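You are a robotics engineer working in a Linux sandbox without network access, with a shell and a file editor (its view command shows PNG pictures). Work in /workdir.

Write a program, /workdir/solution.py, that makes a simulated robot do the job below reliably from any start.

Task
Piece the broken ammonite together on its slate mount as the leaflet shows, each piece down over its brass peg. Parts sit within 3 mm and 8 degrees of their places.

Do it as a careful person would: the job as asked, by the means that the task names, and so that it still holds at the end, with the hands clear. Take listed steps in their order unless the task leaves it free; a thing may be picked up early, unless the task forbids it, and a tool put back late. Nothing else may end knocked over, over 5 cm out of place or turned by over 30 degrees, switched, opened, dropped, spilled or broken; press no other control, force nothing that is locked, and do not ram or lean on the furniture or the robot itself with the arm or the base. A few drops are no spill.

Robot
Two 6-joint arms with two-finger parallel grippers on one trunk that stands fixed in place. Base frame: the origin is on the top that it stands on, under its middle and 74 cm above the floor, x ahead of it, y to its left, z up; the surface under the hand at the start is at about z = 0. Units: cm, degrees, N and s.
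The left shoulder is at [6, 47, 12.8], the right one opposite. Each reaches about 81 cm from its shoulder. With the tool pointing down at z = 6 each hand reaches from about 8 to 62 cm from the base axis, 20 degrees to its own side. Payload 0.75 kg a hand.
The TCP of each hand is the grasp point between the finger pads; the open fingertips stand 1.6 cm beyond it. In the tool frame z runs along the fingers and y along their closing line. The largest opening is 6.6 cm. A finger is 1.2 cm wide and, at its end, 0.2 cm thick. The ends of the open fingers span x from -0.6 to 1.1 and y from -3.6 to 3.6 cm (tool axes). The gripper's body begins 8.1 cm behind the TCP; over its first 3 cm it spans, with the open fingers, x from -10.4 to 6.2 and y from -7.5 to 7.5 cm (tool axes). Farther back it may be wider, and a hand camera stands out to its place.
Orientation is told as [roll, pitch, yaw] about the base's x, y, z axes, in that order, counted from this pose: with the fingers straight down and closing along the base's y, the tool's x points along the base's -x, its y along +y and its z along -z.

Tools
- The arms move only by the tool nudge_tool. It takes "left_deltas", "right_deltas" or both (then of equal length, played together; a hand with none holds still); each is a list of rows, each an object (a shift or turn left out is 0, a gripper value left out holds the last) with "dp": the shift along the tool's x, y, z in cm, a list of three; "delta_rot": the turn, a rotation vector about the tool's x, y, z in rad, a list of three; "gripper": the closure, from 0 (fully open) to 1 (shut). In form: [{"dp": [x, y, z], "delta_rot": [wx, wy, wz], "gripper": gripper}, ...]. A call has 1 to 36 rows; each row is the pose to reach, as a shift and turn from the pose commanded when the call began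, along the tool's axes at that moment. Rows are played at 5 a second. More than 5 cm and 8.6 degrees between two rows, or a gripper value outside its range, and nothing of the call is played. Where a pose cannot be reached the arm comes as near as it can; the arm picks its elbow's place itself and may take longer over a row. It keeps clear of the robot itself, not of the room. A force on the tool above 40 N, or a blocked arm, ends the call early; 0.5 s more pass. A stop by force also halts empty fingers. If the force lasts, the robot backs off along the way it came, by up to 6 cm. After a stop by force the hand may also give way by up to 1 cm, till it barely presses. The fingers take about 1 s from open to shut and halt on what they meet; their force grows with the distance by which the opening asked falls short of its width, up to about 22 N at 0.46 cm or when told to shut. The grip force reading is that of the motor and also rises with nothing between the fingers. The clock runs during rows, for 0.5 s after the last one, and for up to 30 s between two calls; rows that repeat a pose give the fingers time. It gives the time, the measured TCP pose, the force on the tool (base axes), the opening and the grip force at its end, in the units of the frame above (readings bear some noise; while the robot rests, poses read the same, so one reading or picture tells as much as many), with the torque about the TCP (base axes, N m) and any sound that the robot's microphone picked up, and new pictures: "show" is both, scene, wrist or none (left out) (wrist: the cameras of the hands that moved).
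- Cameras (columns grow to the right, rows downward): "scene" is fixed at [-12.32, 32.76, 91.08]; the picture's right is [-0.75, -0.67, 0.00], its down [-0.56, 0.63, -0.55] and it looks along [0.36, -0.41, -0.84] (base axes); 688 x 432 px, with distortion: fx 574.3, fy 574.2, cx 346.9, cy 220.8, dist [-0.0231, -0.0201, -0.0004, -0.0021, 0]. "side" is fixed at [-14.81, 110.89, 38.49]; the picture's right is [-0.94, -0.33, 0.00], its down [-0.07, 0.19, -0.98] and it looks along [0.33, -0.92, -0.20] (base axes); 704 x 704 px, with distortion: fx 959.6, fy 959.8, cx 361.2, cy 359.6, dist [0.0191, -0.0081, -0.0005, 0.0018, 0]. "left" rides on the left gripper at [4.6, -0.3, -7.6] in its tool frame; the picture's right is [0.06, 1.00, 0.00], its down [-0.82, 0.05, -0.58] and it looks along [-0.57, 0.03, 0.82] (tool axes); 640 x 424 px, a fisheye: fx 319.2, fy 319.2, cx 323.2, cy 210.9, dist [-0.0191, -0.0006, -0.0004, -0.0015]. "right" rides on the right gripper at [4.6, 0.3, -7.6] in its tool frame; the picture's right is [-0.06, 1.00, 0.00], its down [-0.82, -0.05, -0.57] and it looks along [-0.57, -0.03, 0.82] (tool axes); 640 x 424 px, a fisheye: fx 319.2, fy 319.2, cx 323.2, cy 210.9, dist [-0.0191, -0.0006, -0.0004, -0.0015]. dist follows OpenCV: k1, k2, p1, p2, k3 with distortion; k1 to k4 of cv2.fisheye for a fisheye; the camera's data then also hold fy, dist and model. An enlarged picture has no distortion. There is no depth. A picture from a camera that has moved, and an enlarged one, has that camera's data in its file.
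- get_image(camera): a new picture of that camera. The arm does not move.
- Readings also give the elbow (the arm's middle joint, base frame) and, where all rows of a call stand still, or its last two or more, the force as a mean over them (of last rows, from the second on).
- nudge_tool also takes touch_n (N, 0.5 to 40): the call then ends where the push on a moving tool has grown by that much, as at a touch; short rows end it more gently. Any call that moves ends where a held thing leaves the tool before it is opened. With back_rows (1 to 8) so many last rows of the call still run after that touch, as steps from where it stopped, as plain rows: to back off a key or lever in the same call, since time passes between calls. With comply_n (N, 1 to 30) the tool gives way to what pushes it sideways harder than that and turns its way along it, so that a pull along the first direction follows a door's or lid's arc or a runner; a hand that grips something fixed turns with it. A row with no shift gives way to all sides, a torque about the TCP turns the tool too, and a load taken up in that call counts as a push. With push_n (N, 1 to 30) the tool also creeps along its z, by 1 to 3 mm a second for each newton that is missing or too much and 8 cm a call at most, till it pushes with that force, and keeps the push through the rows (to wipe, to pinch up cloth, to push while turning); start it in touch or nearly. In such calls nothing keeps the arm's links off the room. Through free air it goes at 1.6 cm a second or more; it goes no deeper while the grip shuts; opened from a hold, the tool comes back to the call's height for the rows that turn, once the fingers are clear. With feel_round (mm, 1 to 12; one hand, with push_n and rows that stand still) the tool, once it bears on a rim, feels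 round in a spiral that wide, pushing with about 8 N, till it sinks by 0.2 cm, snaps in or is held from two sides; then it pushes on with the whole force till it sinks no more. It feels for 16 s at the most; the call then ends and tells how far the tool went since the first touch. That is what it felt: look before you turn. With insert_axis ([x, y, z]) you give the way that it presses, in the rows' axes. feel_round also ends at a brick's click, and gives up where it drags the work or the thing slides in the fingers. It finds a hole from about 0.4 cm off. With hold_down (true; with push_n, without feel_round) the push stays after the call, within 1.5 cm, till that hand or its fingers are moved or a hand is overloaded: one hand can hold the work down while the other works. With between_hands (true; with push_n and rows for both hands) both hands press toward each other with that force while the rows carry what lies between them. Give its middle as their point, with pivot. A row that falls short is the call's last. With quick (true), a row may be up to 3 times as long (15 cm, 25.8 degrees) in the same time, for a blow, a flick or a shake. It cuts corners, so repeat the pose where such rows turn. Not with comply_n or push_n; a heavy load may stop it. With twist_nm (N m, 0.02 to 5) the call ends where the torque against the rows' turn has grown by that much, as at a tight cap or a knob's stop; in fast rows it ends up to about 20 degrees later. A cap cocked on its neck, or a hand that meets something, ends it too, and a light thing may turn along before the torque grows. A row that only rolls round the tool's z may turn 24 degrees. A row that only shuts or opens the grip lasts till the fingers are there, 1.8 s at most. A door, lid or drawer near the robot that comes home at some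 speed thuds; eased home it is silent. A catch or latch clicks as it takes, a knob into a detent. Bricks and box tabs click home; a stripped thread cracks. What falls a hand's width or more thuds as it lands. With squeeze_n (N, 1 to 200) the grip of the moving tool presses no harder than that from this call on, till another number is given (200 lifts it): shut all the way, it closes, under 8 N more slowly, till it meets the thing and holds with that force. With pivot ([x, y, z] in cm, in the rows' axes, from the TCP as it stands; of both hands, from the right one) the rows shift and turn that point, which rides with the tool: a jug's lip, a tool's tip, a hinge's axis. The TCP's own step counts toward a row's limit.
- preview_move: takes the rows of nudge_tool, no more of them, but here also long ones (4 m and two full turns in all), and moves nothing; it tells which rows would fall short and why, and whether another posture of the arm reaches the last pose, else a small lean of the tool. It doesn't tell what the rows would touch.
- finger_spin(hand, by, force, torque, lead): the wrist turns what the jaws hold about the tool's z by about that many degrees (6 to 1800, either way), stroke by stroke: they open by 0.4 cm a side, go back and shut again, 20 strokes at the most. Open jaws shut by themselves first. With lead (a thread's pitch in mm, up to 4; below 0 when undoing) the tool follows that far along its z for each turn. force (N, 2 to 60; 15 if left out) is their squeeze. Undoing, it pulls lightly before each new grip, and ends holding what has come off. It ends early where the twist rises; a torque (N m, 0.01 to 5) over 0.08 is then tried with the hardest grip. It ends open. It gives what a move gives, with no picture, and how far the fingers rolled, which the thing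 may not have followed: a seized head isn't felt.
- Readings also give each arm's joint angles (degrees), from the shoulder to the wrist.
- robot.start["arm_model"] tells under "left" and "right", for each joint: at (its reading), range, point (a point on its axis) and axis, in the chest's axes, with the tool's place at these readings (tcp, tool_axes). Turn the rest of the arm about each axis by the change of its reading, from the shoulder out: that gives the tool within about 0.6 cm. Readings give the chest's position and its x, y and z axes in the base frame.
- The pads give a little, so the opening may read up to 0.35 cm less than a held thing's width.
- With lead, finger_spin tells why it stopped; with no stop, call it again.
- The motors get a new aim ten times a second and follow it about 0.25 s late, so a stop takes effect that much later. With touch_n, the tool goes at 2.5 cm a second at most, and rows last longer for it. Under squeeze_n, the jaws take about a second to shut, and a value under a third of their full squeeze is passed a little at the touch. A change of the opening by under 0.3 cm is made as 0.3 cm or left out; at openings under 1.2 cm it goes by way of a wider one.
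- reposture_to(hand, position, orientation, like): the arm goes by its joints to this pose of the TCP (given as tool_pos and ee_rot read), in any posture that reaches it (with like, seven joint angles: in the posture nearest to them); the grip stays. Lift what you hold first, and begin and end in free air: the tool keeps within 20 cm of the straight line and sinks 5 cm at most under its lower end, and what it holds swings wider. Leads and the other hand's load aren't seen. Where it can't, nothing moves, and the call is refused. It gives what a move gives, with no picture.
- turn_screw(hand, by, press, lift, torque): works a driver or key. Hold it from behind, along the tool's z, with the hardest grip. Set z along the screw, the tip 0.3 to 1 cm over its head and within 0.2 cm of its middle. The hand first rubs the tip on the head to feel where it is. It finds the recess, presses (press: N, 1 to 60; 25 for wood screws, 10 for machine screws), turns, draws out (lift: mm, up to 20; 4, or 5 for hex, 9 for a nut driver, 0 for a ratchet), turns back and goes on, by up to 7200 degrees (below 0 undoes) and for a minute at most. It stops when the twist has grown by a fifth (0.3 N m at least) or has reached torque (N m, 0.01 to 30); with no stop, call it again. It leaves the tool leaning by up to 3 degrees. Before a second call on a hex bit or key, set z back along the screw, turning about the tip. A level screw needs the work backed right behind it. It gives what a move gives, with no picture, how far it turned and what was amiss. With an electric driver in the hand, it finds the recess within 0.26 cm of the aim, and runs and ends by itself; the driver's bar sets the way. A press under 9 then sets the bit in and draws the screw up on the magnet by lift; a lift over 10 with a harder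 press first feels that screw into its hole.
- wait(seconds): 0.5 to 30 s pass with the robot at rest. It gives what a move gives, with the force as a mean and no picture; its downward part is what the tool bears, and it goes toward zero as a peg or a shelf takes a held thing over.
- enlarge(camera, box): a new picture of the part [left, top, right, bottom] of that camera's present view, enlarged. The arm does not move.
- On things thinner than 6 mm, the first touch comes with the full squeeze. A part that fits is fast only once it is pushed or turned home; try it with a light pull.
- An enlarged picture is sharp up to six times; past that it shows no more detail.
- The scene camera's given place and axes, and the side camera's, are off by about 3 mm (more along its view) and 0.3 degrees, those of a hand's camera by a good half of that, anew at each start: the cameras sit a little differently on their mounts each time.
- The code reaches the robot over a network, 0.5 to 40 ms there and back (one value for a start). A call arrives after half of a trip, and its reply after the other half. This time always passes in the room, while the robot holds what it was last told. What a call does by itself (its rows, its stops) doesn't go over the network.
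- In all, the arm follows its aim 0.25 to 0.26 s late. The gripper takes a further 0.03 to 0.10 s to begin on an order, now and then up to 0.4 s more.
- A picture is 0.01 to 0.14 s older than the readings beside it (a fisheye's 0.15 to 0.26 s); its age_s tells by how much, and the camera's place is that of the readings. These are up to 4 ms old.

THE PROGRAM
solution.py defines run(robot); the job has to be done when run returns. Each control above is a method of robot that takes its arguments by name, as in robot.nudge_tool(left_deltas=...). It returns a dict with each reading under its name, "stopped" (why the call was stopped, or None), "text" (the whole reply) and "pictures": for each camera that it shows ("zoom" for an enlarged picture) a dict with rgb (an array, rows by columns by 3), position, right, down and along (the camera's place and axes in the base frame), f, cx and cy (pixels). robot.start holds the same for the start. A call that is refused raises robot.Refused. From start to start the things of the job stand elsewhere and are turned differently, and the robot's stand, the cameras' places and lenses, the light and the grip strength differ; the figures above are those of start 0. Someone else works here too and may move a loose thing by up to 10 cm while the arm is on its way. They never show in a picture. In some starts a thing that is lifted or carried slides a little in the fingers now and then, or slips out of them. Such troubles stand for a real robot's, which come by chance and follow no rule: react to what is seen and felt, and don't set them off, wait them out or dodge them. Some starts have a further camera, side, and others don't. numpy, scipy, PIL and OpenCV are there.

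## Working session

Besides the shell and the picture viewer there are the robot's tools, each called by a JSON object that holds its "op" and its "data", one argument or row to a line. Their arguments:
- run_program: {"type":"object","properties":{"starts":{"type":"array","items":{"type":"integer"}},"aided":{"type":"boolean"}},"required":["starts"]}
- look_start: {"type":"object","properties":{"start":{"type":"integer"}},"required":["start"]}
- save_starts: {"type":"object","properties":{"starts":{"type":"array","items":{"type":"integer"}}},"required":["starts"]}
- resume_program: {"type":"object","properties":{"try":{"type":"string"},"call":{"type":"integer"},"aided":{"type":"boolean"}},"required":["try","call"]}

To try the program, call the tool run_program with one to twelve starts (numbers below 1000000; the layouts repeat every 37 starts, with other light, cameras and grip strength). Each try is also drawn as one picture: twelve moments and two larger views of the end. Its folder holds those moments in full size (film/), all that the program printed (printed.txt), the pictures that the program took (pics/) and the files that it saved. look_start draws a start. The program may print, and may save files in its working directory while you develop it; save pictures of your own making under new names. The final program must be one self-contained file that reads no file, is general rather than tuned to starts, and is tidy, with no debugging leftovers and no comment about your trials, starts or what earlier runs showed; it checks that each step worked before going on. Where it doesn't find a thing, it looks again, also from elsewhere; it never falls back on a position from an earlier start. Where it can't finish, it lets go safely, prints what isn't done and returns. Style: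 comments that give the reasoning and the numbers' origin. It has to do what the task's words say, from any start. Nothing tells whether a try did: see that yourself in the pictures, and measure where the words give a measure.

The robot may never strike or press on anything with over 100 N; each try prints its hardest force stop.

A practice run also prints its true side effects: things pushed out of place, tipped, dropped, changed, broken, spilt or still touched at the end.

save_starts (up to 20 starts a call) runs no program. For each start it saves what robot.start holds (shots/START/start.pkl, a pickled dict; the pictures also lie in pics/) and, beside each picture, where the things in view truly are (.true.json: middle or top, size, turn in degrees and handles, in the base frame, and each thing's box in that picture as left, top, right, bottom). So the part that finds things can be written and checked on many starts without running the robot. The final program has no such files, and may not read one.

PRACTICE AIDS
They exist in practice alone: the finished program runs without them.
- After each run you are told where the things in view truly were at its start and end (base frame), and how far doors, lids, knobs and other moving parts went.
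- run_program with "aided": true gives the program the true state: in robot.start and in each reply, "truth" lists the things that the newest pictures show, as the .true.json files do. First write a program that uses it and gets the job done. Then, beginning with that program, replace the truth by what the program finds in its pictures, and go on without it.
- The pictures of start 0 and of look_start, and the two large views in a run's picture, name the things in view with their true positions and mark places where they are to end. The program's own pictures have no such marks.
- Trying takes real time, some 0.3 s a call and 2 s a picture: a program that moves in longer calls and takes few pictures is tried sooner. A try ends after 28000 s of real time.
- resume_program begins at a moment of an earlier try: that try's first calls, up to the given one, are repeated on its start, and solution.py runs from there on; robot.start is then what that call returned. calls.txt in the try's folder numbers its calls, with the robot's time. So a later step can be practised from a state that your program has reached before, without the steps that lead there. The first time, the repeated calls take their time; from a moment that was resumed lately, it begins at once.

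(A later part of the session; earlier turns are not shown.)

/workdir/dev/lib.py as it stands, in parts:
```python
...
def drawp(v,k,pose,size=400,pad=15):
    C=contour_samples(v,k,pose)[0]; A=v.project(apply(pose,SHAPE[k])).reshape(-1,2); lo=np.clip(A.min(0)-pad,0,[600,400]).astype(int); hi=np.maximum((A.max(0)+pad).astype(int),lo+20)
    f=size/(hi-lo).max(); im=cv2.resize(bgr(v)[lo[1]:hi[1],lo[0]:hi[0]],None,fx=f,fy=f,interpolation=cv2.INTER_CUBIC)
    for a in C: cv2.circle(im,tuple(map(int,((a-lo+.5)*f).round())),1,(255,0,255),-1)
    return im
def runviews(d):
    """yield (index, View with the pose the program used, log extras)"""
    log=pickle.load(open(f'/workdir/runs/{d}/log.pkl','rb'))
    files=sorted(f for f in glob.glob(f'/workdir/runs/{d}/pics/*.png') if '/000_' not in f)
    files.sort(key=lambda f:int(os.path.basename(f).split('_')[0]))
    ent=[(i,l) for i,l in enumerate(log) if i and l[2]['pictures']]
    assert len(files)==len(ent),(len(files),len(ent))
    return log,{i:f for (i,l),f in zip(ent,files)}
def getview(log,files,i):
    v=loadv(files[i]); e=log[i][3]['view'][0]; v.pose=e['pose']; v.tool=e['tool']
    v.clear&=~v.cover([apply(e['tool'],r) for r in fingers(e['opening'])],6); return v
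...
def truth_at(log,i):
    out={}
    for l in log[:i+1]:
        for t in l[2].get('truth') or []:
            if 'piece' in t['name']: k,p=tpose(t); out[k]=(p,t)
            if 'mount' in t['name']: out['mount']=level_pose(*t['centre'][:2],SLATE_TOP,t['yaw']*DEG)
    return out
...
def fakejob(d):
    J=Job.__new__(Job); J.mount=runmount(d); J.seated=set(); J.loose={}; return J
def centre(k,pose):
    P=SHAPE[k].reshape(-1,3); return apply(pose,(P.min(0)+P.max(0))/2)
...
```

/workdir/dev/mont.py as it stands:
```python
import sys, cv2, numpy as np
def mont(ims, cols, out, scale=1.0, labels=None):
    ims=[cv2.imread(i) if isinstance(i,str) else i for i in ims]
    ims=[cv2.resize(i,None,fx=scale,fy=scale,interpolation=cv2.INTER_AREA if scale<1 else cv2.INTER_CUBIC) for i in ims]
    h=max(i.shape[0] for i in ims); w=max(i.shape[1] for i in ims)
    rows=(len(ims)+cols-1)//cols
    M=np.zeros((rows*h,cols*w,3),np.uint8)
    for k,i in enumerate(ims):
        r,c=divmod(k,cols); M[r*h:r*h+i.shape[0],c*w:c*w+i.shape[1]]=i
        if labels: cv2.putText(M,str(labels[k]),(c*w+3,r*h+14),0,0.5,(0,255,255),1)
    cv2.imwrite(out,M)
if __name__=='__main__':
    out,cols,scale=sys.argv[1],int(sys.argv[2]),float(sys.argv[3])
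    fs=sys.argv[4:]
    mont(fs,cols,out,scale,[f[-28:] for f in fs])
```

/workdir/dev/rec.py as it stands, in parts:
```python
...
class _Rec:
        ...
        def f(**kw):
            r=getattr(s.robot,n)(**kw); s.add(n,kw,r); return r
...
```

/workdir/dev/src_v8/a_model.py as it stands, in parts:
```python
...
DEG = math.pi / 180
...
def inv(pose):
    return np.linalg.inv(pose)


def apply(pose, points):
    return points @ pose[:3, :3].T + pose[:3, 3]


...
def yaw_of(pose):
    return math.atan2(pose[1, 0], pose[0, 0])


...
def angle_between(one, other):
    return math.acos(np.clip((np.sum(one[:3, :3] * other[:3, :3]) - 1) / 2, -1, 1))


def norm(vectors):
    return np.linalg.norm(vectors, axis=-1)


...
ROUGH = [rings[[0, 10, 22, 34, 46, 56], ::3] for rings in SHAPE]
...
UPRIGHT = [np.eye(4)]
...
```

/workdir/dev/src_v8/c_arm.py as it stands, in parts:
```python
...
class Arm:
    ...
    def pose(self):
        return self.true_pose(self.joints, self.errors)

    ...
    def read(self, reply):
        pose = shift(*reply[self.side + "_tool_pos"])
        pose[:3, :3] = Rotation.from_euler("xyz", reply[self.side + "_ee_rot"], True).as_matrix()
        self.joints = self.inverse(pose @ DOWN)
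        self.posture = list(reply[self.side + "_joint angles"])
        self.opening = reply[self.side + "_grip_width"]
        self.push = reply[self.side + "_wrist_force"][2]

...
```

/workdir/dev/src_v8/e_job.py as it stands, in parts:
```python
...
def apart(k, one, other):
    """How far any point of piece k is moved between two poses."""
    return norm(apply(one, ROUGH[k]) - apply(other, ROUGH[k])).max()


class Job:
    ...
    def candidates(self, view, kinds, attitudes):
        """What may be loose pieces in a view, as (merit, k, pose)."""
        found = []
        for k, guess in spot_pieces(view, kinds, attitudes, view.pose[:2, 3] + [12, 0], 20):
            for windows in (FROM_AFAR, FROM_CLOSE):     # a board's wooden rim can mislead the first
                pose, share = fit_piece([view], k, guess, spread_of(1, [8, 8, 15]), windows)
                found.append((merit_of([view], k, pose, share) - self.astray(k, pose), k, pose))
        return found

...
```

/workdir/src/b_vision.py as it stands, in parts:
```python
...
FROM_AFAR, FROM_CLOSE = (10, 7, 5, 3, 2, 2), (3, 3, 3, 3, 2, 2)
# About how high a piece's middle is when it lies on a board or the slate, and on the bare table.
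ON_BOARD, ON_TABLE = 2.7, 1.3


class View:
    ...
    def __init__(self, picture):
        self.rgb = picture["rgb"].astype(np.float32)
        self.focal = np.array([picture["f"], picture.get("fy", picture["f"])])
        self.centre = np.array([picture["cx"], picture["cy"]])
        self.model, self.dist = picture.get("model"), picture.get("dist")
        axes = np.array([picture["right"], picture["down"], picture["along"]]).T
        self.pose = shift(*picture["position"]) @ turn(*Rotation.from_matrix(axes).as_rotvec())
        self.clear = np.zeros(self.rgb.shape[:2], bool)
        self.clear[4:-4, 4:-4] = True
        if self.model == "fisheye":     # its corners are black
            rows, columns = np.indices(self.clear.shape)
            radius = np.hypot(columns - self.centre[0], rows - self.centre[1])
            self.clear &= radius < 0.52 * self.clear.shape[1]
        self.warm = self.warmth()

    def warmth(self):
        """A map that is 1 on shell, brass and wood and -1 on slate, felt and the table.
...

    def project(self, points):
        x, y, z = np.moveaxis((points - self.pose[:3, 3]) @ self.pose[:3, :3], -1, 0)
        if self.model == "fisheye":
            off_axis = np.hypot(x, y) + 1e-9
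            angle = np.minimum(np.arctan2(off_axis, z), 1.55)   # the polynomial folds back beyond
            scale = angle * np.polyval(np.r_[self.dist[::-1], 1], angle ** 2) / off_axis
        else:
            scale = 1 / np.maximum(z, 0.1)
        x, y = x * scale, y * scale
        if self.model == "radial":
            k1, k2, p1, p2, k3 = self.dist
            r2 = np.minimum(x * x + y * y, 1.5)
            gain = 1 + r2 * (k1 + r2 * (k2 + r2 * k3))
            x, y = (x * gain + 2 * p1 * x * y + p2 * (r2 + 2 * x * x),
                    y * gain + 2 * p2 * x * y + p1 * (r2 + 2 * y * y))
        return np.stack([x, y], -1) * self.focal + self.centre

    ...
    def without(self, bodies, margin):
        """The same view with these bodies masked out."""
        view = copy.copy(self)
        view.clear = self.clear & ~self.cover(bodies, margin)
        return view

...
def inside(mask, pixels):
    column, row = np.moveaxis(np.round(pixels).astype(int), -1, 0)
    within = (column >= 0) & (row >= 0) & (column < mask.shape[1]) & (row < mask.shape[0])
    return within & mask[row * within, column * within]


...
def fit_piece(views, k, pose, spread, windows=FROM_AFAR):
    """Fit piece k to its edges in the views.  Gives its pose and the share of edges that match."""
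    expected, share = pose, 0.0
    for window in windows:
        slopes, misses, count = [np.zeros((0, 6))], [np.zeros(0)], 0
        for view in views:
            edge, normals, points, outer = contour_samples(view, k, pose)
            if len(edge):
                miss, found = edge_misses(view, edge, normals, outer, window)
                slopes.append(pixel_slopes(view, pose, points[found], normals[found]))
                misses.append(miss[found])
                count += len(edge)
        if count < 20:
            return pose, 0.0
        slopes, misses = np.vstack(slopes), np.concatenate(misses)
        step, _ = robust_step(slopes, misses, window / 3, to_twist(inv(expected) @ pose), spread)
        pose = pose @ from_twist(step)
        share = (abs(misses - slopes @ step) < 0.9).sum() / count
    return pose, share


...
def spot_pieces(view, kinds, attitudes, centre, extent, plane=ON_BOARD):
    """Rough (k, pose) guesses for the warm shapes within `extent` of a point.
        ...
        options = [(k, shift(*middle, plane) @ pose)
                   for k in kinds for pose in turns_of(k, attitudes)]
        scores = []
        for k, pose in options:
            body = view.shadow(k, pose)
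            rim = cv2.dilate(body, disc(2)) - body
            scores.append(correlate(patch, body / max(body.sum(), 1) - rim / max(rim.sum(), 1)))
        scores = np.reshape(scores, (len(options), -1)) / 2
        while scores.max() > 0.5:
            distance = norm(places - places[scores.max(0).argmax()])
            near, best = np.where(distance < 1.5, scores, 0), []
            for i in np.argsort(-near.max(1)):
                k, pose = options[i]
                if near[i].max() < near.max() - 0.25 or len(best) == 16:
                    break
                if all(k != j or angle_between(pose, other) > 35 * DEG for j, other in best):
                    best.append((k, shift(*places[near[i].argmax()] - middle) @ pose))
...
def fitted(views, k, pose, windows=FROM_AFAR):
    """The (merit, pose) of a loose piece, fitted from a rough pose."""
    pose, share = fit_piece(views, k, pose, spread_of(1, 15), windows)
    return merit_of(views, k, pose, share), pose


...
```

View /tmp/w.png

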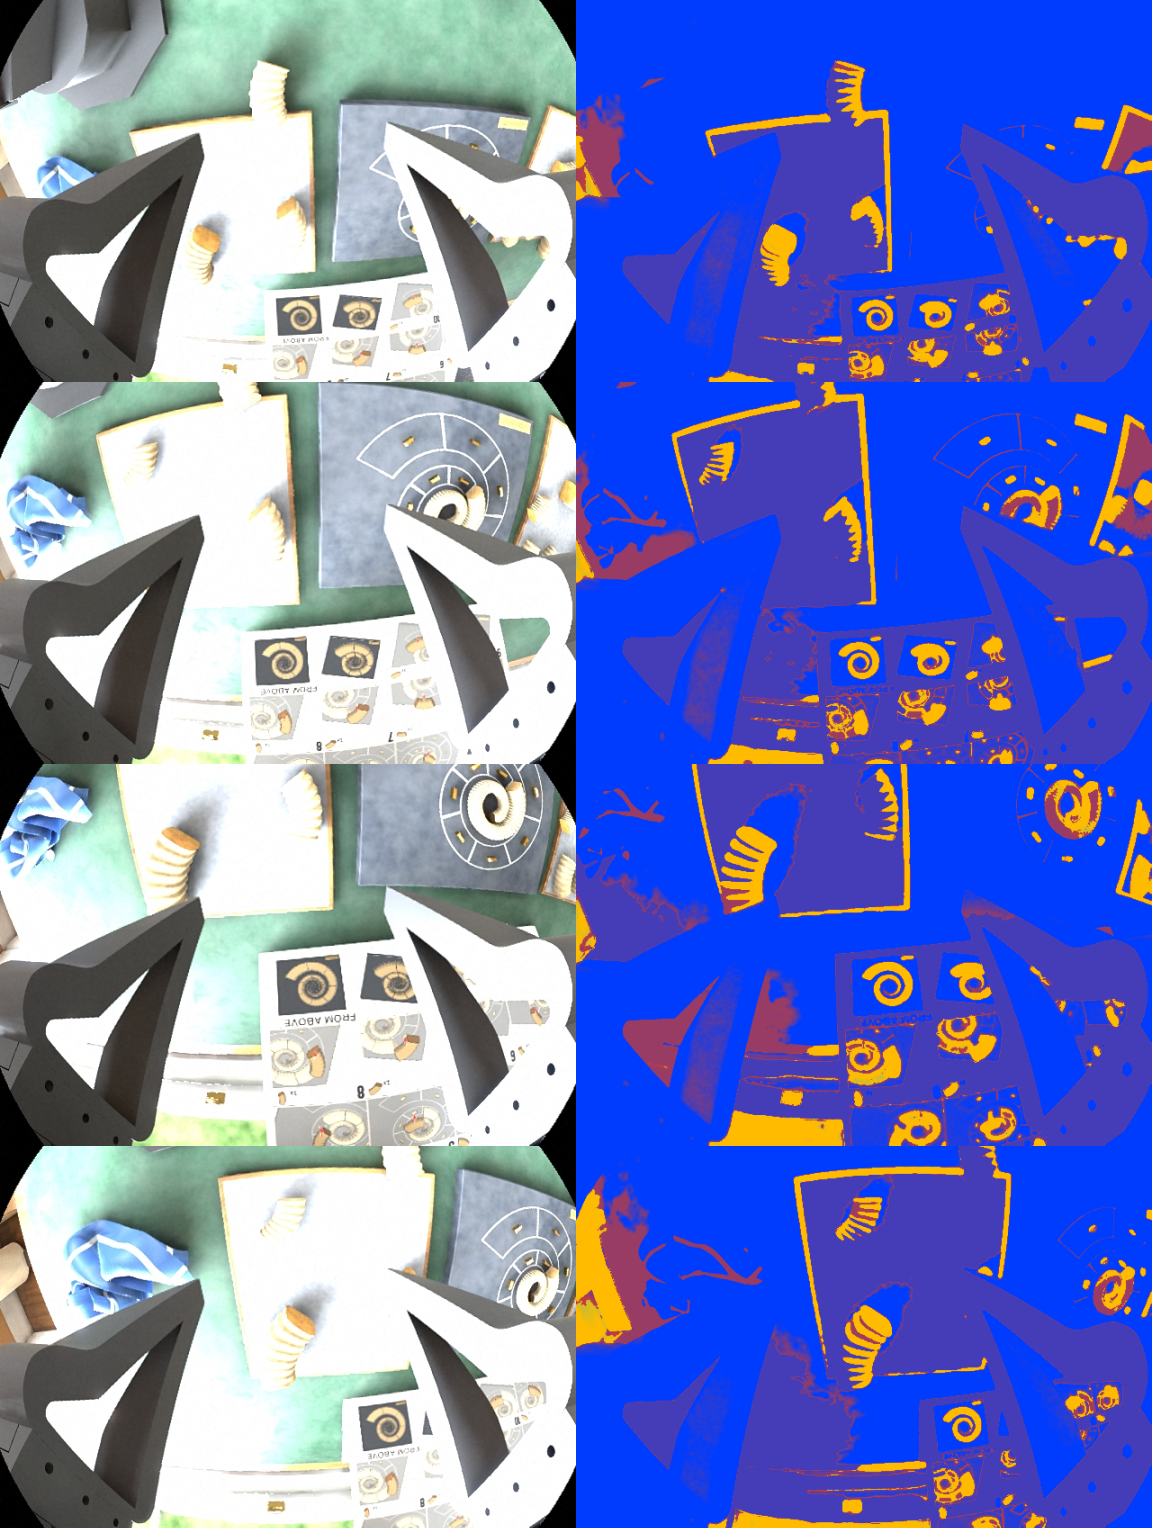

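```bash
cd /workdir && grep -E "sight (2|4) " runs/036_start1031/notes.txt | cut -c1-120
```

```text
[152] sight 2 0.42 [59.58 -6.8   2.64] tilt 122.88 roll 124.42 moved 16.34
[158] sight 2 0.55 [ 53.33 -14.83   3.62] tilt 60.93 roll 54.20 moved 18.33
[218] sight 2 0.48 [ 83.16 -21.74  -0.41] tilt 31.06 roll -12.19 moved 22.65
[224] sight 2 0.54 [ 56.41 -17.14   3.77] tilt 119.01 roll -126.37 moved 19.55
[279] sight 2 0.69 [ 33.52 -28.38   3.28] tilt 0.07 roll -0.01 moved 14.55
[285] sight 2 0.70 [ 25.34 -37.97   0.75] tilt 0.03 roll -0.02 moved 1.07
[291] sight 2 0.50 [ 34.82 -24.49   0.81] tilt 0.01 roll 0.00 moved 17.81
[349] sight 2 0.48 [ 64.24 -25.39  -1.16] tilt 0.01 roll -0.00 moved 17.97
[355] sight 2 0.55 [ 59.16 -14.17   2.01] tilt 21.87 roll 0.03 moved 14.66
[409] sight 2 0.52 [ 25.46 -38.     0.93] tilt 5.15 roll 0.86 moved 1.00
[415] sight 2 0.68 [ 25.35 -37.95   0.65] tilt 0.04 roll -0.03 moved 0.60
[420] sight 2 0.53 [ 33.18 -23.78   1.08] tilt 100.24 roll -110.88 moved 17.81
[426] sight 2 0.65 [ 25.33 -37.97   0.74] tilt 0.04 roll -0.02 moved 0.09
[431] sight 2 0.58 [ 25.36 -38.1    0.94] tilt 6.52 roll 5.66 moved 0.47
[437] sight 2 0.58 [ 34.19 -22.96   0.41] tilt 140.73 roll -169.19 moved 20.32
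[443] sight 2 0.46 [ 32.7  -25.01   0.12] tilt 47.16 roll -31.24 moved 18.49
[498] sight 2 0.51 [ 33.15 -24.     1.12] tilt 94.74 roll -100.36 moved 17.55
[504] sight 2 0.62 [ 25.34 -37.97   0.65] tilt 0.05 roll -0.03 moved 0.10
[510] sight 2 0.46 [ 35.17 -23.61  -0.66] tilt 40.31 roll -36.57 moved 18.16
[568] sight 2 0.69 [ 25.33 -37.97   0.69] tilt 0.05 roll -0.04 moved 0.05
[572] sight 2 0.57 [ 25.4  -38.07   0.99] tilt 3.56 roll 3.36 moved 0.45
[578] sight 2 0.60 [ 25.35 -37.97   0.7 ] tilt 0.04 roll -0.02 moved 0.03
[584] sight 2 0.45 [ 34.9  -25.28   2.51] tilt 118.45 roll 121.69 moved 20.15
[639] sight 2 0.53 [ 33.22 -23.61   1.01] tilt 102.80 roll -116.18 moved 18.00
[645] sight 2 0.66 [ 25.35 -37.95   0.69] tilt 0.04 roll -0.03 moved 0.03
[650] sight 2 0.55 [ 33.14 -24.09   1.22] tilt 96.62 roll -104.05 moved 17.46
[656] sight 2 0.70 [ 25.33 -37.98   0.77] tilt 0.04 roll -0.03 moved 0.10
[661] sight 2 0.58 [ 33.2  -23.57   0.83] tilt 97.82 roll -106.82 moved 18.00
[667] sight 2 0.60 [ 25.34 -37.97   0.71] tilt 0.04 roll -0.02 moved 0.06
[673] sight 2 0.47 [ 34.84 -24.55   0.76] tilt 0.00 roll 0.00 moved 17.78
[681] sight 2 0.68 [ 25.34 -37.97   0.71] tilt 0.04 roll -0.02 moved 0.01
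[686] sight 2 0.55 [ 33.17 -23.92   1.13] tilt 96.63 roll -103.34 moved 17.71
[692] sight 2 0.64 [ 25.35 -37.98   0.69] tilt 0.05 roll -0.02 moved 0.04
[697] sight 2 0.50 [ 33.27 -23.26   0.82] tilt 98.48 roll -104.30 moved 18.50
[703] sight 2 0.64 [ 25.32 -37.98   0.75] tilt 0.04 roll -0.03 moved 0.07
[708] sight 2 0.52 [ 33.19 -23.98   1.09] tilt 97.00 roll -105.35 moved 17.64
[714] sight 2 0.68 [ 25.34 -37.97   0.73] tilt 0.04 roll -0.02 moved 0.05
[719] sight 2 0.53 [ 33.19 -23.59   0.9 ] tilt 97.64 roll -104.74 moved 18.02
[725] sight 2 0.72 [ 25.34 -37.97   0.73] tilt 0.04 roll -0.02 moved 0.01
[733] sight 2 0.66 [ 25.34 -37.96   0.74] tilt 0.03 roll -0.02 moved 0.02
[737] sight 2 0.61 [ 33.15 -23.9    1.05] tilt 98.00 roll -107.05 moved 17.66
[743] sight 2 0.68 [ 25.35 -37.96   0.71] tilt 0.05 roll -0.04 moved 0.03
[748] sight 2 0.56 [ 33.37 -23.3    0.8 ] tilt 102.05 roll -111.33 moved 18.54
[754] sight 2 0.68 [ 25.33 -37.98   0.71] tilt 0.03 roll -0.02 moved 0.03
[759] sight 2 0.52 [ 33.11 -24.16   1.31] tilt 96.94 roll -104.48 moved 17.43
[765] sight 2 0.59 [ 25.4  -37.95   0.6 ] tilt 0.04 roll -0.01 moved 0.15
[771] sight 2 0.45 [ 34.84 -24.54   0.78] tilt 0.00 roll 0.00 moved 17.79
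[779] sight 2 0.61 [ 25.33 -37.97   0.71] tilt 0.05 roll -0.02 moved 0.16
[785] sight 2 0.44 [ 34.89 -25.53   2.27] tilt 130.34 roll 137.77 moved 19.97
[793] sight 2 0.69 [ 25.33 -37.95   0.77] tilt 0.04 roll -0.02 moved 0.06
[798] sight 2 0.61 [ 25.37 -38.1    0.92] tilt 6.64 roll 5.67 moved 0.44
[804] sight 2 0.66 [ 25.33 -37.96   0.76] tilt 0.04 roll -0.02 moved 0.01
[809] sight 2 0.54 [ 33.16 -24.02   1.21] tilt 99.44 roll -109.97 moved 17.59
[815] sight 2 0.61 [ 25.34 -37.96   0.7 ] tilt 0.03 roll -0.02 moved 0.06
[821] sight 2 0.48 [ 34.3  -25.35   2.41] tilt 149.47 roll -149.57 moved 18.93
[829] sight 2 0.66 [ 25.34 -37.96   0.71] tilt 0.05 roll -0.02 moved 0.02
[834] sight 2 0.59 [ 25.36 -38.1    0.91] tilt 6.41 roll 5.50 moved 0.47
[840] sight 2 0.65 [ 25.35 -37.96   0.72] tilt 0.04 roll -0.03 moved 0.02
[845] sight 2 0.55 [ 33.15 -24.02   1.25] tilt 99.01 roll -108.48 moved 17.57
[851] sight 2 0.63 [ 25.33 -37.95   0.73] tilt 0.05 roll -0.03 moved 0.03
[856] sight 2 0.56 [ 25.39 -38.13   0.96] tilt 6.89 roll 5.84 moved 0.53
[862] sight 2 0.64 [ 25.35 -37.96   0.71] tilt 0.04 roll -0.03 moved 0.04
[867] sight 2 0.59 [ 33.17 -23.89   1.13] tilt 97.97 roll -105.80 moved 17.72
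[873] sight 2 0.64 [ 25.33 -37.96   0.75] tilt 0.03 roll -0.03 moved 0.06
[881] sight 2 0.68 [ 25.36 -37.95   0.71] tilt 0.03 roll -0.02 moved 0.06
[885] sight 2 0.53 [ 33.18 -23.7    0.99] tilt 98.30 roll -106.48 moved 17.92
[891] sight 2 0.61 [ 25.34 -37.95   0.68] tilt 0.04 roll -0.03 moved 0.04
[897] sight 2 0.49 [ 34.89 -24.53   0.73] tilt 1.74 roll -0.93 moved 17.85
[905] sight 2 0.66 [ 25.34 -37.98   0.68] tilt 0.03 roll -0.03 moved 0.03
[910] sight 2 0.55 [ 33.19 -23.91   1.1 ] tilt 98.14 roll -107.18 moved 17.70
[916] sight 2 0.62 [ 25.33 -37.94   0.71] tilt 0.03 roll -0.02 moved 0.05
[921] sight 2 0.55 [ 33.41 -23.37   0.81] tilt 101.65 roll -110.26 moved 18.54
[927] sight 2 0.68 [ 25.34 -37.95   0.71] tilt 0.04 roll -0.02 moved 0.02
[932] sight 2 0.56 [ 25.34 -38.04   0.94] tilt 3.10 roll 3.10 moved 0.33
[938] sight 2 0.65 [ 25.33 -37.95   0.73] tilt 0.04 roll -0.03 moved 0.03
[943] sight 2 0.53 [ 33.18 -23.8    0.97] tilt 97.59 roll -106.95 moved 17.73
[949] sight 2 0.66 [ 25.32 -37.96   0.72] tilt 0.04 roll -0.03 moved 0.02
[957] sight 2 0.65 [ 25.35 -37.96   0.71] tilt 0.04 roll -0.02 moved 0.05
[961] sight 2 0.52 [ 33.14 -23.9    1.12] tilt 97.39 roll -105.77 moved 17.61
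[967] sight 2 0.68 [ 25.36 -37.92   0.74] tilt 3.14 roll -3.09 moved 0.11
[972] sight 2 0.57 [ 33.13 -24.28   1.45] tilt 96.52 roll -102.43 moved 17.37
[978] sight 2 0.60 [ 25.34 -37.94   0.66] tilt 0.04 roll -0.03 moved 0.15
[984] sight 2 0.42 [ 33.45 -23.66   1.26] tilt 52.94 roll -51.26 moved 19.06
[992] sight 2 0.68 [ 25.34 -37.94   0.71] tilt 0.04 roll -0.03 moved 0.05
[997] sight 2 0.57 [ 25.39 -38.04   0.94] tilt 2.81 roll 2.78 moved 0.34
[1003] sight 2 0.61 [ 25.31 -37.95   0.72] tilt 0.04 roll -0.03 moved 0.05
[1009] sight 2 0.45 [ 33.54 -24.48   0.58] tilt 25.16 roll -25.12 moved 17.53
[1017] sight 2 0.62 [ 25.35 -37.95   0.69] tilt 0.05 roll -0.03 moved 0.05
[1023] sight 2 0.45 [ 34.86 -24.5    0.84] tilt 0.00 roll 0.00 moved 17.83
[1031] sight 2 0.62 [ 25.33 -37.95   0.72] tilt 0.04 roll -0.03 moved 0.04
[1036] sight 2 0.54 [ 33.38 -23.14   0.65] tilt 102.66 roll -111.70 moved 18.72
[1042] sight 2 0.66 [ 25.33 -37.96   0.71] tilt 0.04 roll -0.02 moved 0.01
[1047] sight 2 0.55 [ 25.34 -38.09   0.89] tilt 6.43 roll 5.80 moved 0.44
[1053] sight 2 0.66 [ 25.37 -37.9    0.72] tilt 3.67 roll -3.64 moved 0.12
[1058] sight 2 0.56 [ 33.37 -23.68   1.09] tilt 101.84 roll -110.06 moved 18.23
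[1064] sight 2 0.70 [ 25.33 -37.95   0.74] tilt 0.04 roll -0.03 moved 0.14
[1069] sight 2 0.57 [ 33.43 -23.15   0.6 ] tilt 100.95 roll -109.30 moved 18.73
[1075] sight 2 0.65 [ 25.31 -37.98   0.74] tilt 0.05 roll -0.02 moved 0.04
[1083] sight 2 0.60 [ 25.35 -37.95   0.7 ] tilt 0.04 roll -0.03 moved 0.08
[1089] sight 2 0.46 [ 33.18 -26.44   1.69] tilt 135.49 roll -144.97 moved 18.49
[1097] sight 2 0.66 [ 25.35 -37.96   0.67] tilt 0.04 roll -0.03 moved 0.05
[1101] sight 2 0.52 [ 33.21 -23.89   1.19] tilt 102.26 roll -114.71 moved 17.76
[1107] sight 2 0.56 [ 25.34 -37.97   0.7 ] tilt 0.04 roll -0.02 moved 0.05
[1113] sight 2 0.46 [ 32.99 -24.65   0.26] tilt 40.72 roll 38.23 moved 18.67
[1121] sight 2 0.59 [ 25.34 -37.95   0.69] tilt 0.04 roll -0.02 moved 0.03
[1127] sight 2 0.46 [ 34.35 -25.09   2.75] tilt 151.66 roll -152.30 moved 19.09
[1135] sight 2 0.72 [ 25.33 -37.98   0.72] tilt 0.03 roll -0.02 moved 0.04
[1140] sight 2 0.62 [ 25.4  -38.07   1.01] tilt 2.84 roll 2.39 moved 0.42
[1224] sight 4 0.54 [ 59.78 -15.74   2.67] tilt 100.52 roll -114.99 moved 17.00
[1230] sight 4 0.56 [ 59.89 -14.1    4.43] tilt 151.50 roll 167.87 moved 16.33
[1238] sight 4 0.51 [58.69 -1.66  2.44] tilt 41.30 roll 33.03 moved 9.95
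[1244] sight 4 0.61 [ 59.98 -15.72   3.89] tilt 110.40 roll -116.29 moved 17.68
[1252] sight 4 0.53 [ 59.86 -15.74   2.59] tilt 100.79 roll -114.00 moved 17.09
[1258] sight 4 0.59 [ 60.04 -15.71   3.87] tilt 109.75 roll -115.20 moved 17.71
[1266] sight 4 0.50 [ 59.59 -13.51   3.9 ] tilt 112.63 roll 118.88 moved 16.36
[1272] sight 4 0.61 [ 59.48 -13.29   2.74] tilt 77.74 roll 77.37 moved 17.00
```

```bash
cd /workdir; cat dev/t27.py; cat dev/t16.py; nproc
```

```text
from lib import *
import re
from multiprocessing import Pool
cv2.setNumThreads(1)
def one(a):
    d,i,k,old=a; log,files=runviews(d); J=fakejob(d); J.seated=set(range(k)); T=truth_at(log,i); W=J.mount@inv(T.pop('mount'))
    I=[j for j in (i-4,i-2,i) if j in files]
    if 'held' in log[I[0]][3] or 'sits' in log[I[0]][3]: I=I[1:]
    V=[getview(log,files,j) for j in I]; t=T[k][1]
    J.loose={j:W@p for j,(p,_) in T.items() if j>=k}
    J.loose[k]=level_pose(*(J.loose[k][:2,3]+[2,1.5]),1.6,1.0); t0=time.time(); del NOTES[:]
    m,p=J.sight(k,V); e=norm(centre(k,p)-apply(W,np.array(t['centre'])))
    print(d,i,k,len(V),'old',old,'new %.2f err %.2f'%(m,e),'tilt',t['tilt'],round(tilt_of(p)/DEG),'z',t['centre'][2],'t',round(time.time()-t0),NOTES[0] if len(NOTES)>1 else '',flush=True)
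if __name__=='__main__':
    A=[]
    for d in sorted(os.path.basename(p) for a in sys.argv[2:] for p in glob.glob(f'../runs/{a}*')):
        for l in open(f'../runs/{d}/notes.txt'):
            m=re.match(r'\[(\d+)\] sight (\d) ([\d.]+)',l)
            if m and float(m[3])<float(sys.argv[1]): A.append((d,int(m[1]),int(m[2]),m[3]))
    with Pool(2) as P: P.map(one,A,1)
import lib
from lib import *
from multiprocessing import Pool
cv2.setNumThreads(1)
def warm(v,var):
    if var<0: return
    red, green, blue = cv2.split(cv2.GaussianBlur(v.rgb, (0, 0), 0.8))
    brightness = (red + green + blue) / 3 + 10
    grey = blue + brightness * np.percentile(((red - blue) / brightness)[v.clear0], 15)
    white = np.percentile(red[v.clear0], 99.9)
    grey, divide = np.minimum(grey, white), np.interp(brightness, [10, 120, 230], [12, 40, 44])
    room=white-grey
    if var==0: w=2.5*(red-grey-np.minimum(divide,room/2))/divide
    if var==1: d=np.minimum(divide,room*.7); w=2.5*(red-grey-d)/np.maximum(d,20)
    if var==2: w=np.maximum(2.5*((red-grey)/divide-1), np.interp(red/white,[.92,.98],[-1,0.2])+np.interp(red/white,[.92,.98],[0,1])*(red-grey)/40)
    if var==3: d=np.minimum(divide,room*.7); w=2.5*(red-grey-d+3*(1-d/divide))/np.maximum(d,15)
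    v.warm=np.clip(w,-1,1).astype(np.float32)
def one(a):
    d,var,sp,win=a; log,files=runviews(d); J=fakejob(d); out=[]
    for tag in ('survey','near'):
      for i,e in tagged(log,tag):
        v=getview(log,files,i); v.clear0=loadv(files[i]).clear; warm(v,var); T=truth_at(log,i); W=J.mount@inv(T.pop('mount'))
        v.hide([apply(J.mount,CORE)],2)
        G=spot_pieces(v,range(9),[np.eye(4)],v.pose[:2,3]+[12,0],20) if tag=='survey' else spot_pieces(v,[e['k']],[np.eye(4)],(W@T[e['k']][0])[:2,3],5)
        F=[]
        for k,pose in G:
            pose,share=fit_piece([v],k,pose,sp,windows=win)
            iv=inside(v.clear,v.project(apply(pose,ROUGH[k]))).mean(); low=apply(pose,ROUGH[k])[...,2].min()
            F.append((share*(.5+.5*iv)-.3*max(0,-.4-low,low-J.ground(pose)-.4),k,pose))
        for k,(p,t) in T.items():
            p=W@p
            if tag=='near' and k!=e['k']: continue
            if inside(v.clear,v.project(apply(p,ROUGH[k]))).mean()<(.95 if tag=='survey' else .6) or (tag=='survey' and (abs(p[:2,3]-v.pose[:2,3]-[12,0])>18).any()): continue
            c=[f for f in F if norm(centre(f[1],f[2])[:2]-centre(k,p)[:2])<2.5]
            m,j,q=max(c,key=lambda f:f[0]) if c else (0,-1,None)
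            ok=j==k and angle_between(q,p)<25*DEG
            out.append((d,tag,i,k,j,ok,m))
    return out
if __name__=='__main__':
    D=sorted(os.path.basename(x) for x in glob.glob('../runs/009*'))
    A=spread_of([1,1,.8],[5,5,15]); W0=(10,7,5,3,2,2)
    for var,sp,win in eval(sys.argv[1]):
        t=time.time()
        with Pool(2) as P: R=sum(P.map(one,[(d,var,sp,win) for d in D]),[])
        print(var,win,'n',len(R),'ok>.8',sum(r[5] and r[6]>.8 for r in R),'ok>.6',sum(r[5] and r[6]>.6 for r in R),'wrong>.55',sum((not r[5]) and r[6]>.55 for r in R),'t',round(time.time()-t))
        print('   ',[(r[0][-3:],r[2],r[3],r[4],round(float(r[6]),2)) for r in R if not(r[5] and r[6]>.6)])
2
```

```bash
cd /workdir && python - <<'E'
p='src/b_vision.py';s=open(p).read()
old=s[s.index("        self.warm = self.warmth()"):s.index("    def project(self")]
new='''        self.warm, self.blind = self.colour_maps()

    def colour_maps(self):
        """`warm` is 1 on shell, brass and wood and -1 on slate, felt and the table.  It goes by the
        red that a pixel has beyond a grey one; the divide lies midway between the values measured
        on shell and on felt.  `blind` marks the inside of wide, burnt-out patches."""
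        rgb = cv2.GaussianBlur(self.rgb, (0, 0), 0.8)
        white, brightness = np.percentile(rgb[self.clear], 99.9, axis=0), rgb.mean(2) + 10
        burnt_red, _, burnt_blue = cv2.split(np.interp(rgb / white, [0.9, 0.97], [0, 1]))
        red = rgb[..., 0] - rgb[..., 2]
        cast = brightness * np.percentile((red / brightness)[self.clear], 15)
        red = red - cast * (1 - burnt_blue) - (white[0] - white[2]) * burnt_blue
        warm = 2.5 * (red / np.interp(brightness, [10, 120, 230], [12, 40, 44]) - 1)
        # What is burnt out has lost its colour.  It is more likely shell, which is the brighter,
        # unless the patch is wider than any piece (4 cm).
        warm = np.maximum(warm, burnt_red * (1.2 + np.maximum(red, 0) / 40) - 1)
        blank = (np.minimum(burnt_red, burnt_blue) == 1).astype(np.uint8)
        patches, depth = cv2.connectedComponents(blank)[1], cv2.distanceTransform(blank, 2, 3)
        wide = np.isin(patches, patches[depth > 2 * self.focal[0] / self.pose[2, 3]])
        return np.where(wide, -0.45, np.minimum(warm, 1)).astype(np.float32), wide & (depth > 1)

'''
s=s.replace(old,new)
s=s.replace("                count += len(edge)\n","                # An edge cannot show where the picture is burnt out, so there it counts for little.\n                count += len(edge) - BLINDW * inside(view.blind, edge).sum()\n")
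s=s.replace("ON_BOARD, ON_TABLE = 2.7, 1.3\n","ON_BOARD, ON_TABLE = 2.7, 1.3\nBLINDW, SPOTB = 0.7, 0.0\n")
open(p,'w').write(s)
E
cat > dev/t44.py <<'E'
import lib
from lib import *
import re
from multiprocessing import Pool
cv2.setNumThreads(1)
def one(a):
    d,i,par=a; lib.__dict__.update(par); log,files=runviews(d); J=fakejob(d); out=[]
    T=truth_at(log,min(len(log)-1,max(i,66))) if d.startswith('036_start1031') else truth_at(log,i); W=J.mount@inv(T.pop('mount'))
    v=getview(log,files,i).without(J.ammonite,2); F=J.candidates(v,range(9),UPRIGHT); right=set()
    for k,(p,t) in T.items():
        p=W@p
        good=[n for n,f in enumerate(F) if f[1]==k and norm(centre(k,f[2])[:2]-centre(k,p)[:2])<1.5 and angle_between(f[2],p)<35*DEG]; right|=set(good)
        if inside(v.clear,v.project(apply(p,ROUGH[k]))).mean()<.95 or (abs(p[:2,3]-v.pose[:2,3]-[12,0])>18).any(): continue
        near=[f[0] for n,f in enumerate(F) if n not in good and norm(centre(f[1],f[2])[:2]-centre(k,p)[:2])<2.5]
        out.append((d,i,k,max([F[n][0] for n in good],default=0),max(near,default=0)))
    far=[f[0] for f in F if all(norm(centre(f[1],f[2])[:2]-centre(k,W@p)[:2])>3 for k,(p,t) in T.items())] if len(T)==9 else []
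    return out,max(far,default=0)
if __name__=='__main__':
    n=int(sys.argv[2]); A=[]
    for d in sorted(os.path.basename(p) for a in sys.argv[3:] for p in glob.glob(f'../runs/{a}*')):
        A+=[(d,int(m[1])) for l in open(f'../runs/{d}/notes.txt') for m in [re.match(r'\[(\d+)\] survey',l)] if m and int(m[1])<90][:n]
    for par in eval(sys.argv[1]):
        t=time.time()
        with Pool(2) as P: R=P.map(one,[a+(par,) for a in A],1)
        O=sum((r[0] for r in R),[])
        print(par,'views',len(A),'n',len(O),'sure',sum(o[3]>.82 for o in O),'likely',sum(o[3]>.62 for o in O),'beaten',sum(o[4]>max(o[3],.62) for o in O),'wrong>sure',sum(o[4]>.82 for o in O),'far',np.sort([r[1] for r in R])[::-1][:5],'t',round(time.time()-t))
        print('   ',[(o[0][9:],o[1],o[2],round(float(o[3]),2),round(float(o[4]),2)) for o in O if o[3]<.82 or o[4]>o[3]][:40],flush=True)
E
cd dev && python t44.py "[dict(BLINDW=0),dict(BLINDW=.7)]" 10 036_start1031
```

```text
{'BLINDW': 0} views 10 n 19 sure 10 likely 16 beaten 1 wrong>sure 1 far [0.76 0.71 0.66 0.65 0.63] t 13
    [('1031', 38, 8, 0.72, 0.69), ('1031', 38, 5, 0.74, 0.5), ('1031', 38, 4, 0.4, 0.49), ('1031', 40, 4, 0.0, 0.0), ('1031', 40, 2, 0.72, 0.67), ('1031', 42, 4, 0.0, 0.0), ('1031', 44, 8, 0.64, 0.49), ('1031', 46, 8, 0.71, 0.49), ('1031', 46, 2, 0.71, 0.74)]
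{'BLINDW': 0.7} views 10 n 19 sure 15 likely 16 beaten 2 wrong>sure 2 far [0.78 0.71 0.66 0.65 0.65] t 13
    [('1031', 38, 4, 0.52, 0.62), ('1031', 40, 4, 0.0, 0.0), ('1031', 42, 4, 0.0, 0.0), ('1031', 44, 8, 0.81, 0.57), ('1031', 46, 2, 0.84, 0.86)]
```

```bash
cd /workdir && python - <<'E'
p='src/b_vision.py';s=open(p).read()
s=s.replace("np.where(wide, -0.45, np.minimum(warm, 1))","np.where(wide, SPOTB, np.minimum(warm, 1))").replace("BLINDW, SPOTB = 0.7, 0.0","BLINDW, SPOTB, SPOTT = 0.7, -0.45, 0.5").replace("while scores.max() > 0.5:","while scores.max() > SPOTT:")
open(p,'w').write(s)
E
cd dev && timeout 550 python t44.py "[dict(SPOTB=-.45,SPOTT=.5),dict(SPOTB=-.45,SPOTT=.4),dict(SPOTB=-.45,SPOTT=.33),dict(SPOTB=-.2,SPOTT=.33)]" 24 036_start1031
```

```text
{'SPOTB': -0.45, 'SPOTT': 0.5} views 24 n 29 sure 24 likely 25 beaten 2 wrong>sure 2 far [0.98 0.82 0.78 0.75 0.71] t 25
    [('1031', 38, 4, 0.52, 0.62), ('1031', 40, 4, 0.0, 0.0), ('1031', 42, 4, 0.0, 0.0), ('1031', 44, 8, 0.81, 0.57), ('1031', 46, 2, 0.84, 0.86), ('1031', 74, 5, 0.0, 0.0)]
{'SPOTB': -0.45, 'SPOTT': 0.4} views 24 n 29 sure 24 likely 25 beaten 3 wrong>sure 2 far [0.98 0.84 0.82 0.81 0.78] t 38
    [('1031', 38, 4, 0.52, 0.69), ('1031', 40, 4, 0.48, 0.66), ('1031', 42, 4, 0.0, 0.0), ('1031', 44, 8, 0.81, 0.57), ('1031', 46, 2, 0.84, 0.86), ('1031', 74, 5, 0.0, 0.0)]
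{'SPOTB': -0.45, 'SPOTT': 0.33} views 24 n 29 sure 24 likely 25 beaten 3 wrong>sure 2 far [0.98 0.84 0.82 0.81 0.78] t 52
    [('1031', 38, 4, 0.52, 0.69), ('1031', 40, 4, 0.48, 0.66), ('1031', 42, 4, 0.47, 0.61), ('1031', 44, 8, 0.81, 0.57), ('1031', 46, 2, 0.84, 0.86), ('1031', 74, 5, 0.0, 0.0)]
{'SPOTB': -0.2, 'SPOTT': 0.33} views 24 n 29 sure 23 likely 25 beaten 2 wrong>sure 3 far [0.98 0.82 0.81 0.8  0.79] t 50
    [('1031', 38, 4, 0.53, 0.62), ('1031', 40, 4, 0.45, 0.66), ('1031', 42, 4, 0.52, 0.61), ('1031', 44, 8, 0.75, 0.56), ('1031', 46, 8, 0.81, 0.65), ('1031', 74, 5, 0.0, 0.0)]
```

```bash
cd /workdir/dev && cat > t45.py <<'E'
from lib import *
d='036_start1031'; log,files=runviews(d); J=fakejob(d); T=truth_at(log,66); W=J.mount@inv(T.pop('mount')); k=4; p=W@T[k][0]; ims=[]
for i in sorted(files):
    if not (i<90 or 270<i<295 or 1130<i<1150): continue
    v=getview(log,files,i).without(J.ammonite,2)
    F=J.candidates(v,[k],UPRIGHT) if inside(v.clear,v.project(apply(p,ROUGH[k]))).mean()>.9 else None
    if F is None: continue
    g=[f[0] for f in F if norm(centre(k,f[2])[:2]-centre(k,p)[:2])<1.5 and angle_between(f[2],p)<35*DEG]
    G=[fitted([v],k,q,w) for _,q in spot_pieces(v,[k],UPRIGHT,p[:2,3],5) for w in (FROM_AFAR,FROM_CLOSE)]; G=[m for m,q in G if apart(k,q,p)<2]
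    m,q=fitted([v],k,p,FROM_CLOSE)
    print(i,files[i][-13:],'yaw %.0f'%(yaw_of(v.tool)/DEG),v.pose[:3,3],'cand %.2f'%max(g,default=0),'local %.2f'%max(G,default=0),'from truth %.2f'%m,'blind %.2f'%v.blind.mean()); ims.append(cv2.resize(drawp(v,k,q,260),(260,260)))
mont(ims[:20],5,'/tmp/w.png',1)
E
python t45.py
```

```text
6 008_right.png yaw 110 [26.09 -6.62 22.32] cand 0.88 local 0.88 from truth 0.47 blind 0.14
16 022_right.png yaw 7 [ 32.68 -11.21  22.2 ] cand 0.00 local 0.00 from truth 0.86 blind 0.02
20 /028_left.png yaw -180 [22.19  4.7  29.52] cand 0.00 local 1.00 from truth 0.54 blind 0.00
24 /034_left.png yaw -178 [18.94 -6.11 17.47] cand 1.00 local 0.97 from truth 0.99 blind 0.00
26 /037_left.png yaw 115 [23.43  9.27 19.16] cand 0.00 local 1.00 from truth 1.00 blind 0.00
28 /039_left.png yaw 116 [27.56  0.27 16.98] cand 0.00 local 0.98 from truth 1.00 blind 0.00
38 053_right.png yaw 180 [  9.69 -23.67  29.43] cand 0.00 local 0.00 from truth 0.94 blind 0.23
40 056_right.png yaw -180 [ 20.29 -21.89  29.55] cand 0.00 local 0.00 from truth 0.87 blind 0.28
42 058_right.png yaw 180 [ 31.4  -25.8   29.39] cand 0.00 local 0.00 from truth 0.94 blind 0.25
44 061_right.png yaw 180 [ 32.49 -38.56  29.92] cand 0.00 local 0.00 from truth 0.88 blind 0.31
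67 /090_left.png yaw -180 [29.41  3.13 29.06] cand 0.00 local 0.98 from truth 0.98 blind 0.00
76 101_right.png yaw -180 [ 25.59 -55.79  29.4 ] cand 0.00 local 0.00 from truth 0.95 blind 0.34
82 108_right.png yaw 180 [29.16 -3.72 29.46] cand 0.00 local 0.84 from truth 0.86 blind 0.21
277 324_right.png yaw -33 [ 27.83 -48.25  16.89] cand 0.00 local 0.00 from truth 0.96 blind 0.16
279 326_right.png yaw -34 [ 29.7  -43.94  14.86] cand 0.00 local 0.00 from truth 0.98 blind 0.22
283 331_right.png yaw -155 [ 13.56 -43.19  23.21] cand 0.00 local 0.00 from truth 0.92 blind 0.29
287 335_right.png yaw 128 [24.53 -0.25 24.37] cand 0.00 local 0.86 from truth 0.86 blind 0.09
291 340_right.png yaw -12 [39.13 -9.71 24.86] cand 0.85 local 0.85 from truth 0.84 blind 0.07
293 342_right.png yaw -180 [  9.41 -23.8   29.42] cand 0.00 local 0.00 from truth 0.94 blind 0.20
1133 213_right.png yaw -155 [ 13.45 -43.29  23.31] cand 0.00 local 0.00 from truth 0.88 blind 0.29
1138 218_right.png yaw -33 [ 26.59 -43.96  19.18] cand 0.00 local 0.00 from truth 0.97 blind 0.17
1140 220_right.png yaw -33 [ 28.74 -40.57  16.27] cand 0.00 local 0.00 from truth 0.97 blind 0.21
```

View /tmp/w.png

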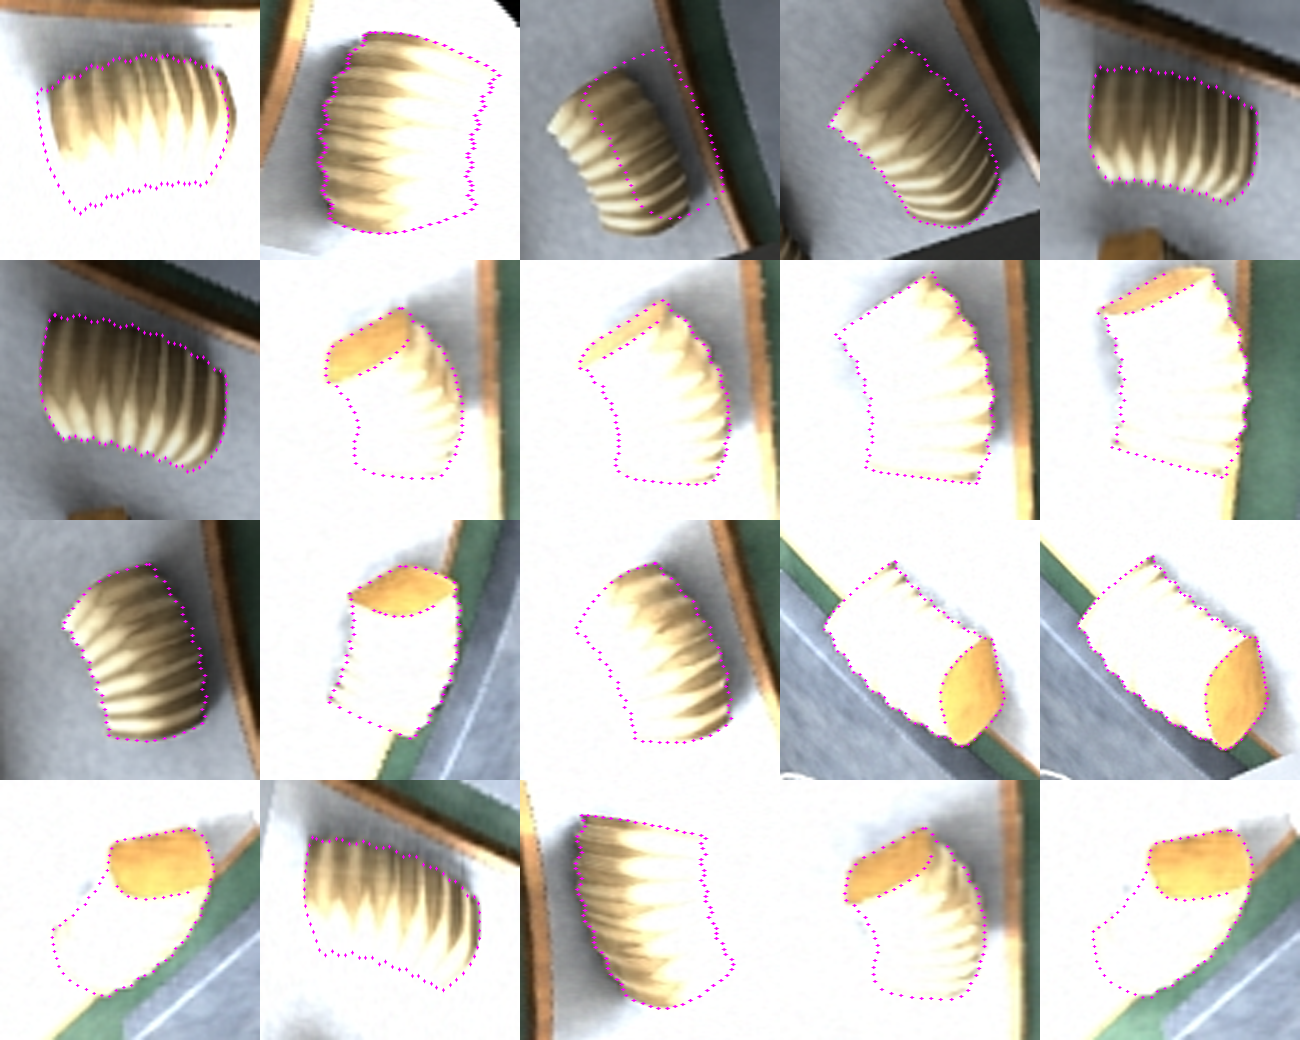

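```bash
cd /workdir && python - <<'E'
p='src/b_vision.py';s=open(p).read()
s=s.replace("np.where(wide, SPOTB, np.minimum(warm, 1))","np.where(wide, -0.45, np.minimum(warm, 1))").replace("BLINDW, SPOTB, SPOTT = 0.7, -0.45, 0.5","BLINDW, EXT = 0.7, 20").replace("while scores.max() > SPOTT:","while scores.max() > 0.5:")
open(p,'w').write(s)
p='src/e_job.py';s=open(p).read()
s=s.replace("view.pose[:2, 3] + [12, 0], 20):","view.pose[:2, 3] + [12, 0], EXT):")
open(p,'w').write(s)
p='dev/t44.py';s=open(p).read()
s=s.replace("    return out,max(far,default=0)","    for n,f in enumerate(F):\n        if f[0]>.8 and n not in right and f[0]>=max(g[0] for g in F if norm(centre(g[1],g[2])-centre(f[1],f[2]))<2.5): print('  FP',d[9:],i,f[1],'%.2f'%f[0],centre(f[1],f[2]),'cam',v.pose[:3,3],'near',[(k,round(float(norm(centre(f[1],f[2])-centre(k,W@p))),1)) for k,(p,t) in T.items() if norm(centre(f[1],f[2])[:2]-centre(k,W@p)[:2])<4])\n    return out,max(far,default=0)")
open(p,'w').write(s)
E
cd dev && timeout 550 python t44.py "[dict(EXT=20),dict(EXT=32)]" 24 036_start1031
```

```text
  FP 1031 80 2 0.92 [ 70.05 -27.59   2.37] cam [ 37.5  -19.81  29.55] near []
  FP 1031 80 2 0.98 [ 69.27 -11.51   1.42] cam [ 37.5  -19.81  29.55] near []
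  FP 1031 46 1 0.86 [ 24.77 -37.91   2.98] cam [ 19.52 -36.78  29.3 ] near [(2, 1.0)]
  FP 1031 59 1 0.82 [40.07 29.37  2.36] cam [ 9.32 41.56 29.74] near [(7, 3.3)]
{'EXT': 20} views 24 n 29 sure 24 likely 25 beaten 2 wrong>sure 2 far [0.98 0.82 0.78 0.75 0.71] t 27
    [('1031', 38, 4, 0.52, 0.62), ('1031', 40, 4, 0.0, 0.0), ('1031', 42, 4, 0.0, 0.0), ('1031', 44, 8, 0.81, 0.57), ('1031', 46, 2, 0.84, 0.86), ('1031', 74, 5, 0.0, 0.0)]
  FP 1031 80 2 1.00 [ 70.26 -27.64   2.2 ] cam [ 37.5  -19.81  29.55] near []
  FP 1031 80 2 0.98 [ 69.27 -11.51   1.42] cam [ 37.5  -19.81  29.55] near []
  FP 1031 46 1 0.86 [ 24.77 -37.91   2.98] cam [ 19.52 -36.78  29.3 ] near [(2, 1.0)]
  FP 1031 59 2 0.82 [47.42 27.54  2.42] cam [ 9.32 41.56 29.74] near []
  FP 1031 59 1 0.82 [40.07 29.37  2.36] cam [ 9.32 41.56 29.74] near [(7, 3.3)]
  FP 1031 67 1 0.99 [71.99 -9.23  2.61] cam [29.41  3.13 29.06] near []
  FP 1031 67 0 0.83 [70.75  6.86  2.72] cam [29.41  3.13 29.06] near []
  FP 1031 82 2 0.86 [ 73.4  -21.03   1.85] cam [29.16 -3.72 29.46] near []
  FP 1031 82 2 0.97 [74.54 -5.34  0.91] cam [29.16 -3.72 29.46] near []
  FP 1031 82 1 0.93 [71.71 -5.21  2.69] cam [29.16 -3.72 29.46] near []
  FP 1031 82 0 0.97 [70.83 10.78  2.49] cam [29.16 -3.72 29.46] near []
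{'EXT': 32} views 24 n 29 sure 24 likely 25 beaten 2 wrong>sure 2 far [1.   0.99 0.97 0.82 0.79] t 44
    [('1031', 38, 4, 0.52, 0.62), ('1031', 40, 4, 0.0, 0.0), ('1031', 42, 4, 0.0, 0.0), ('1031', 44, 8, 0.81, 0.57), ('1031', 46, 2, 0.84, 0.86), ('1031', 74, 5, 0.0, 0.0)]
```

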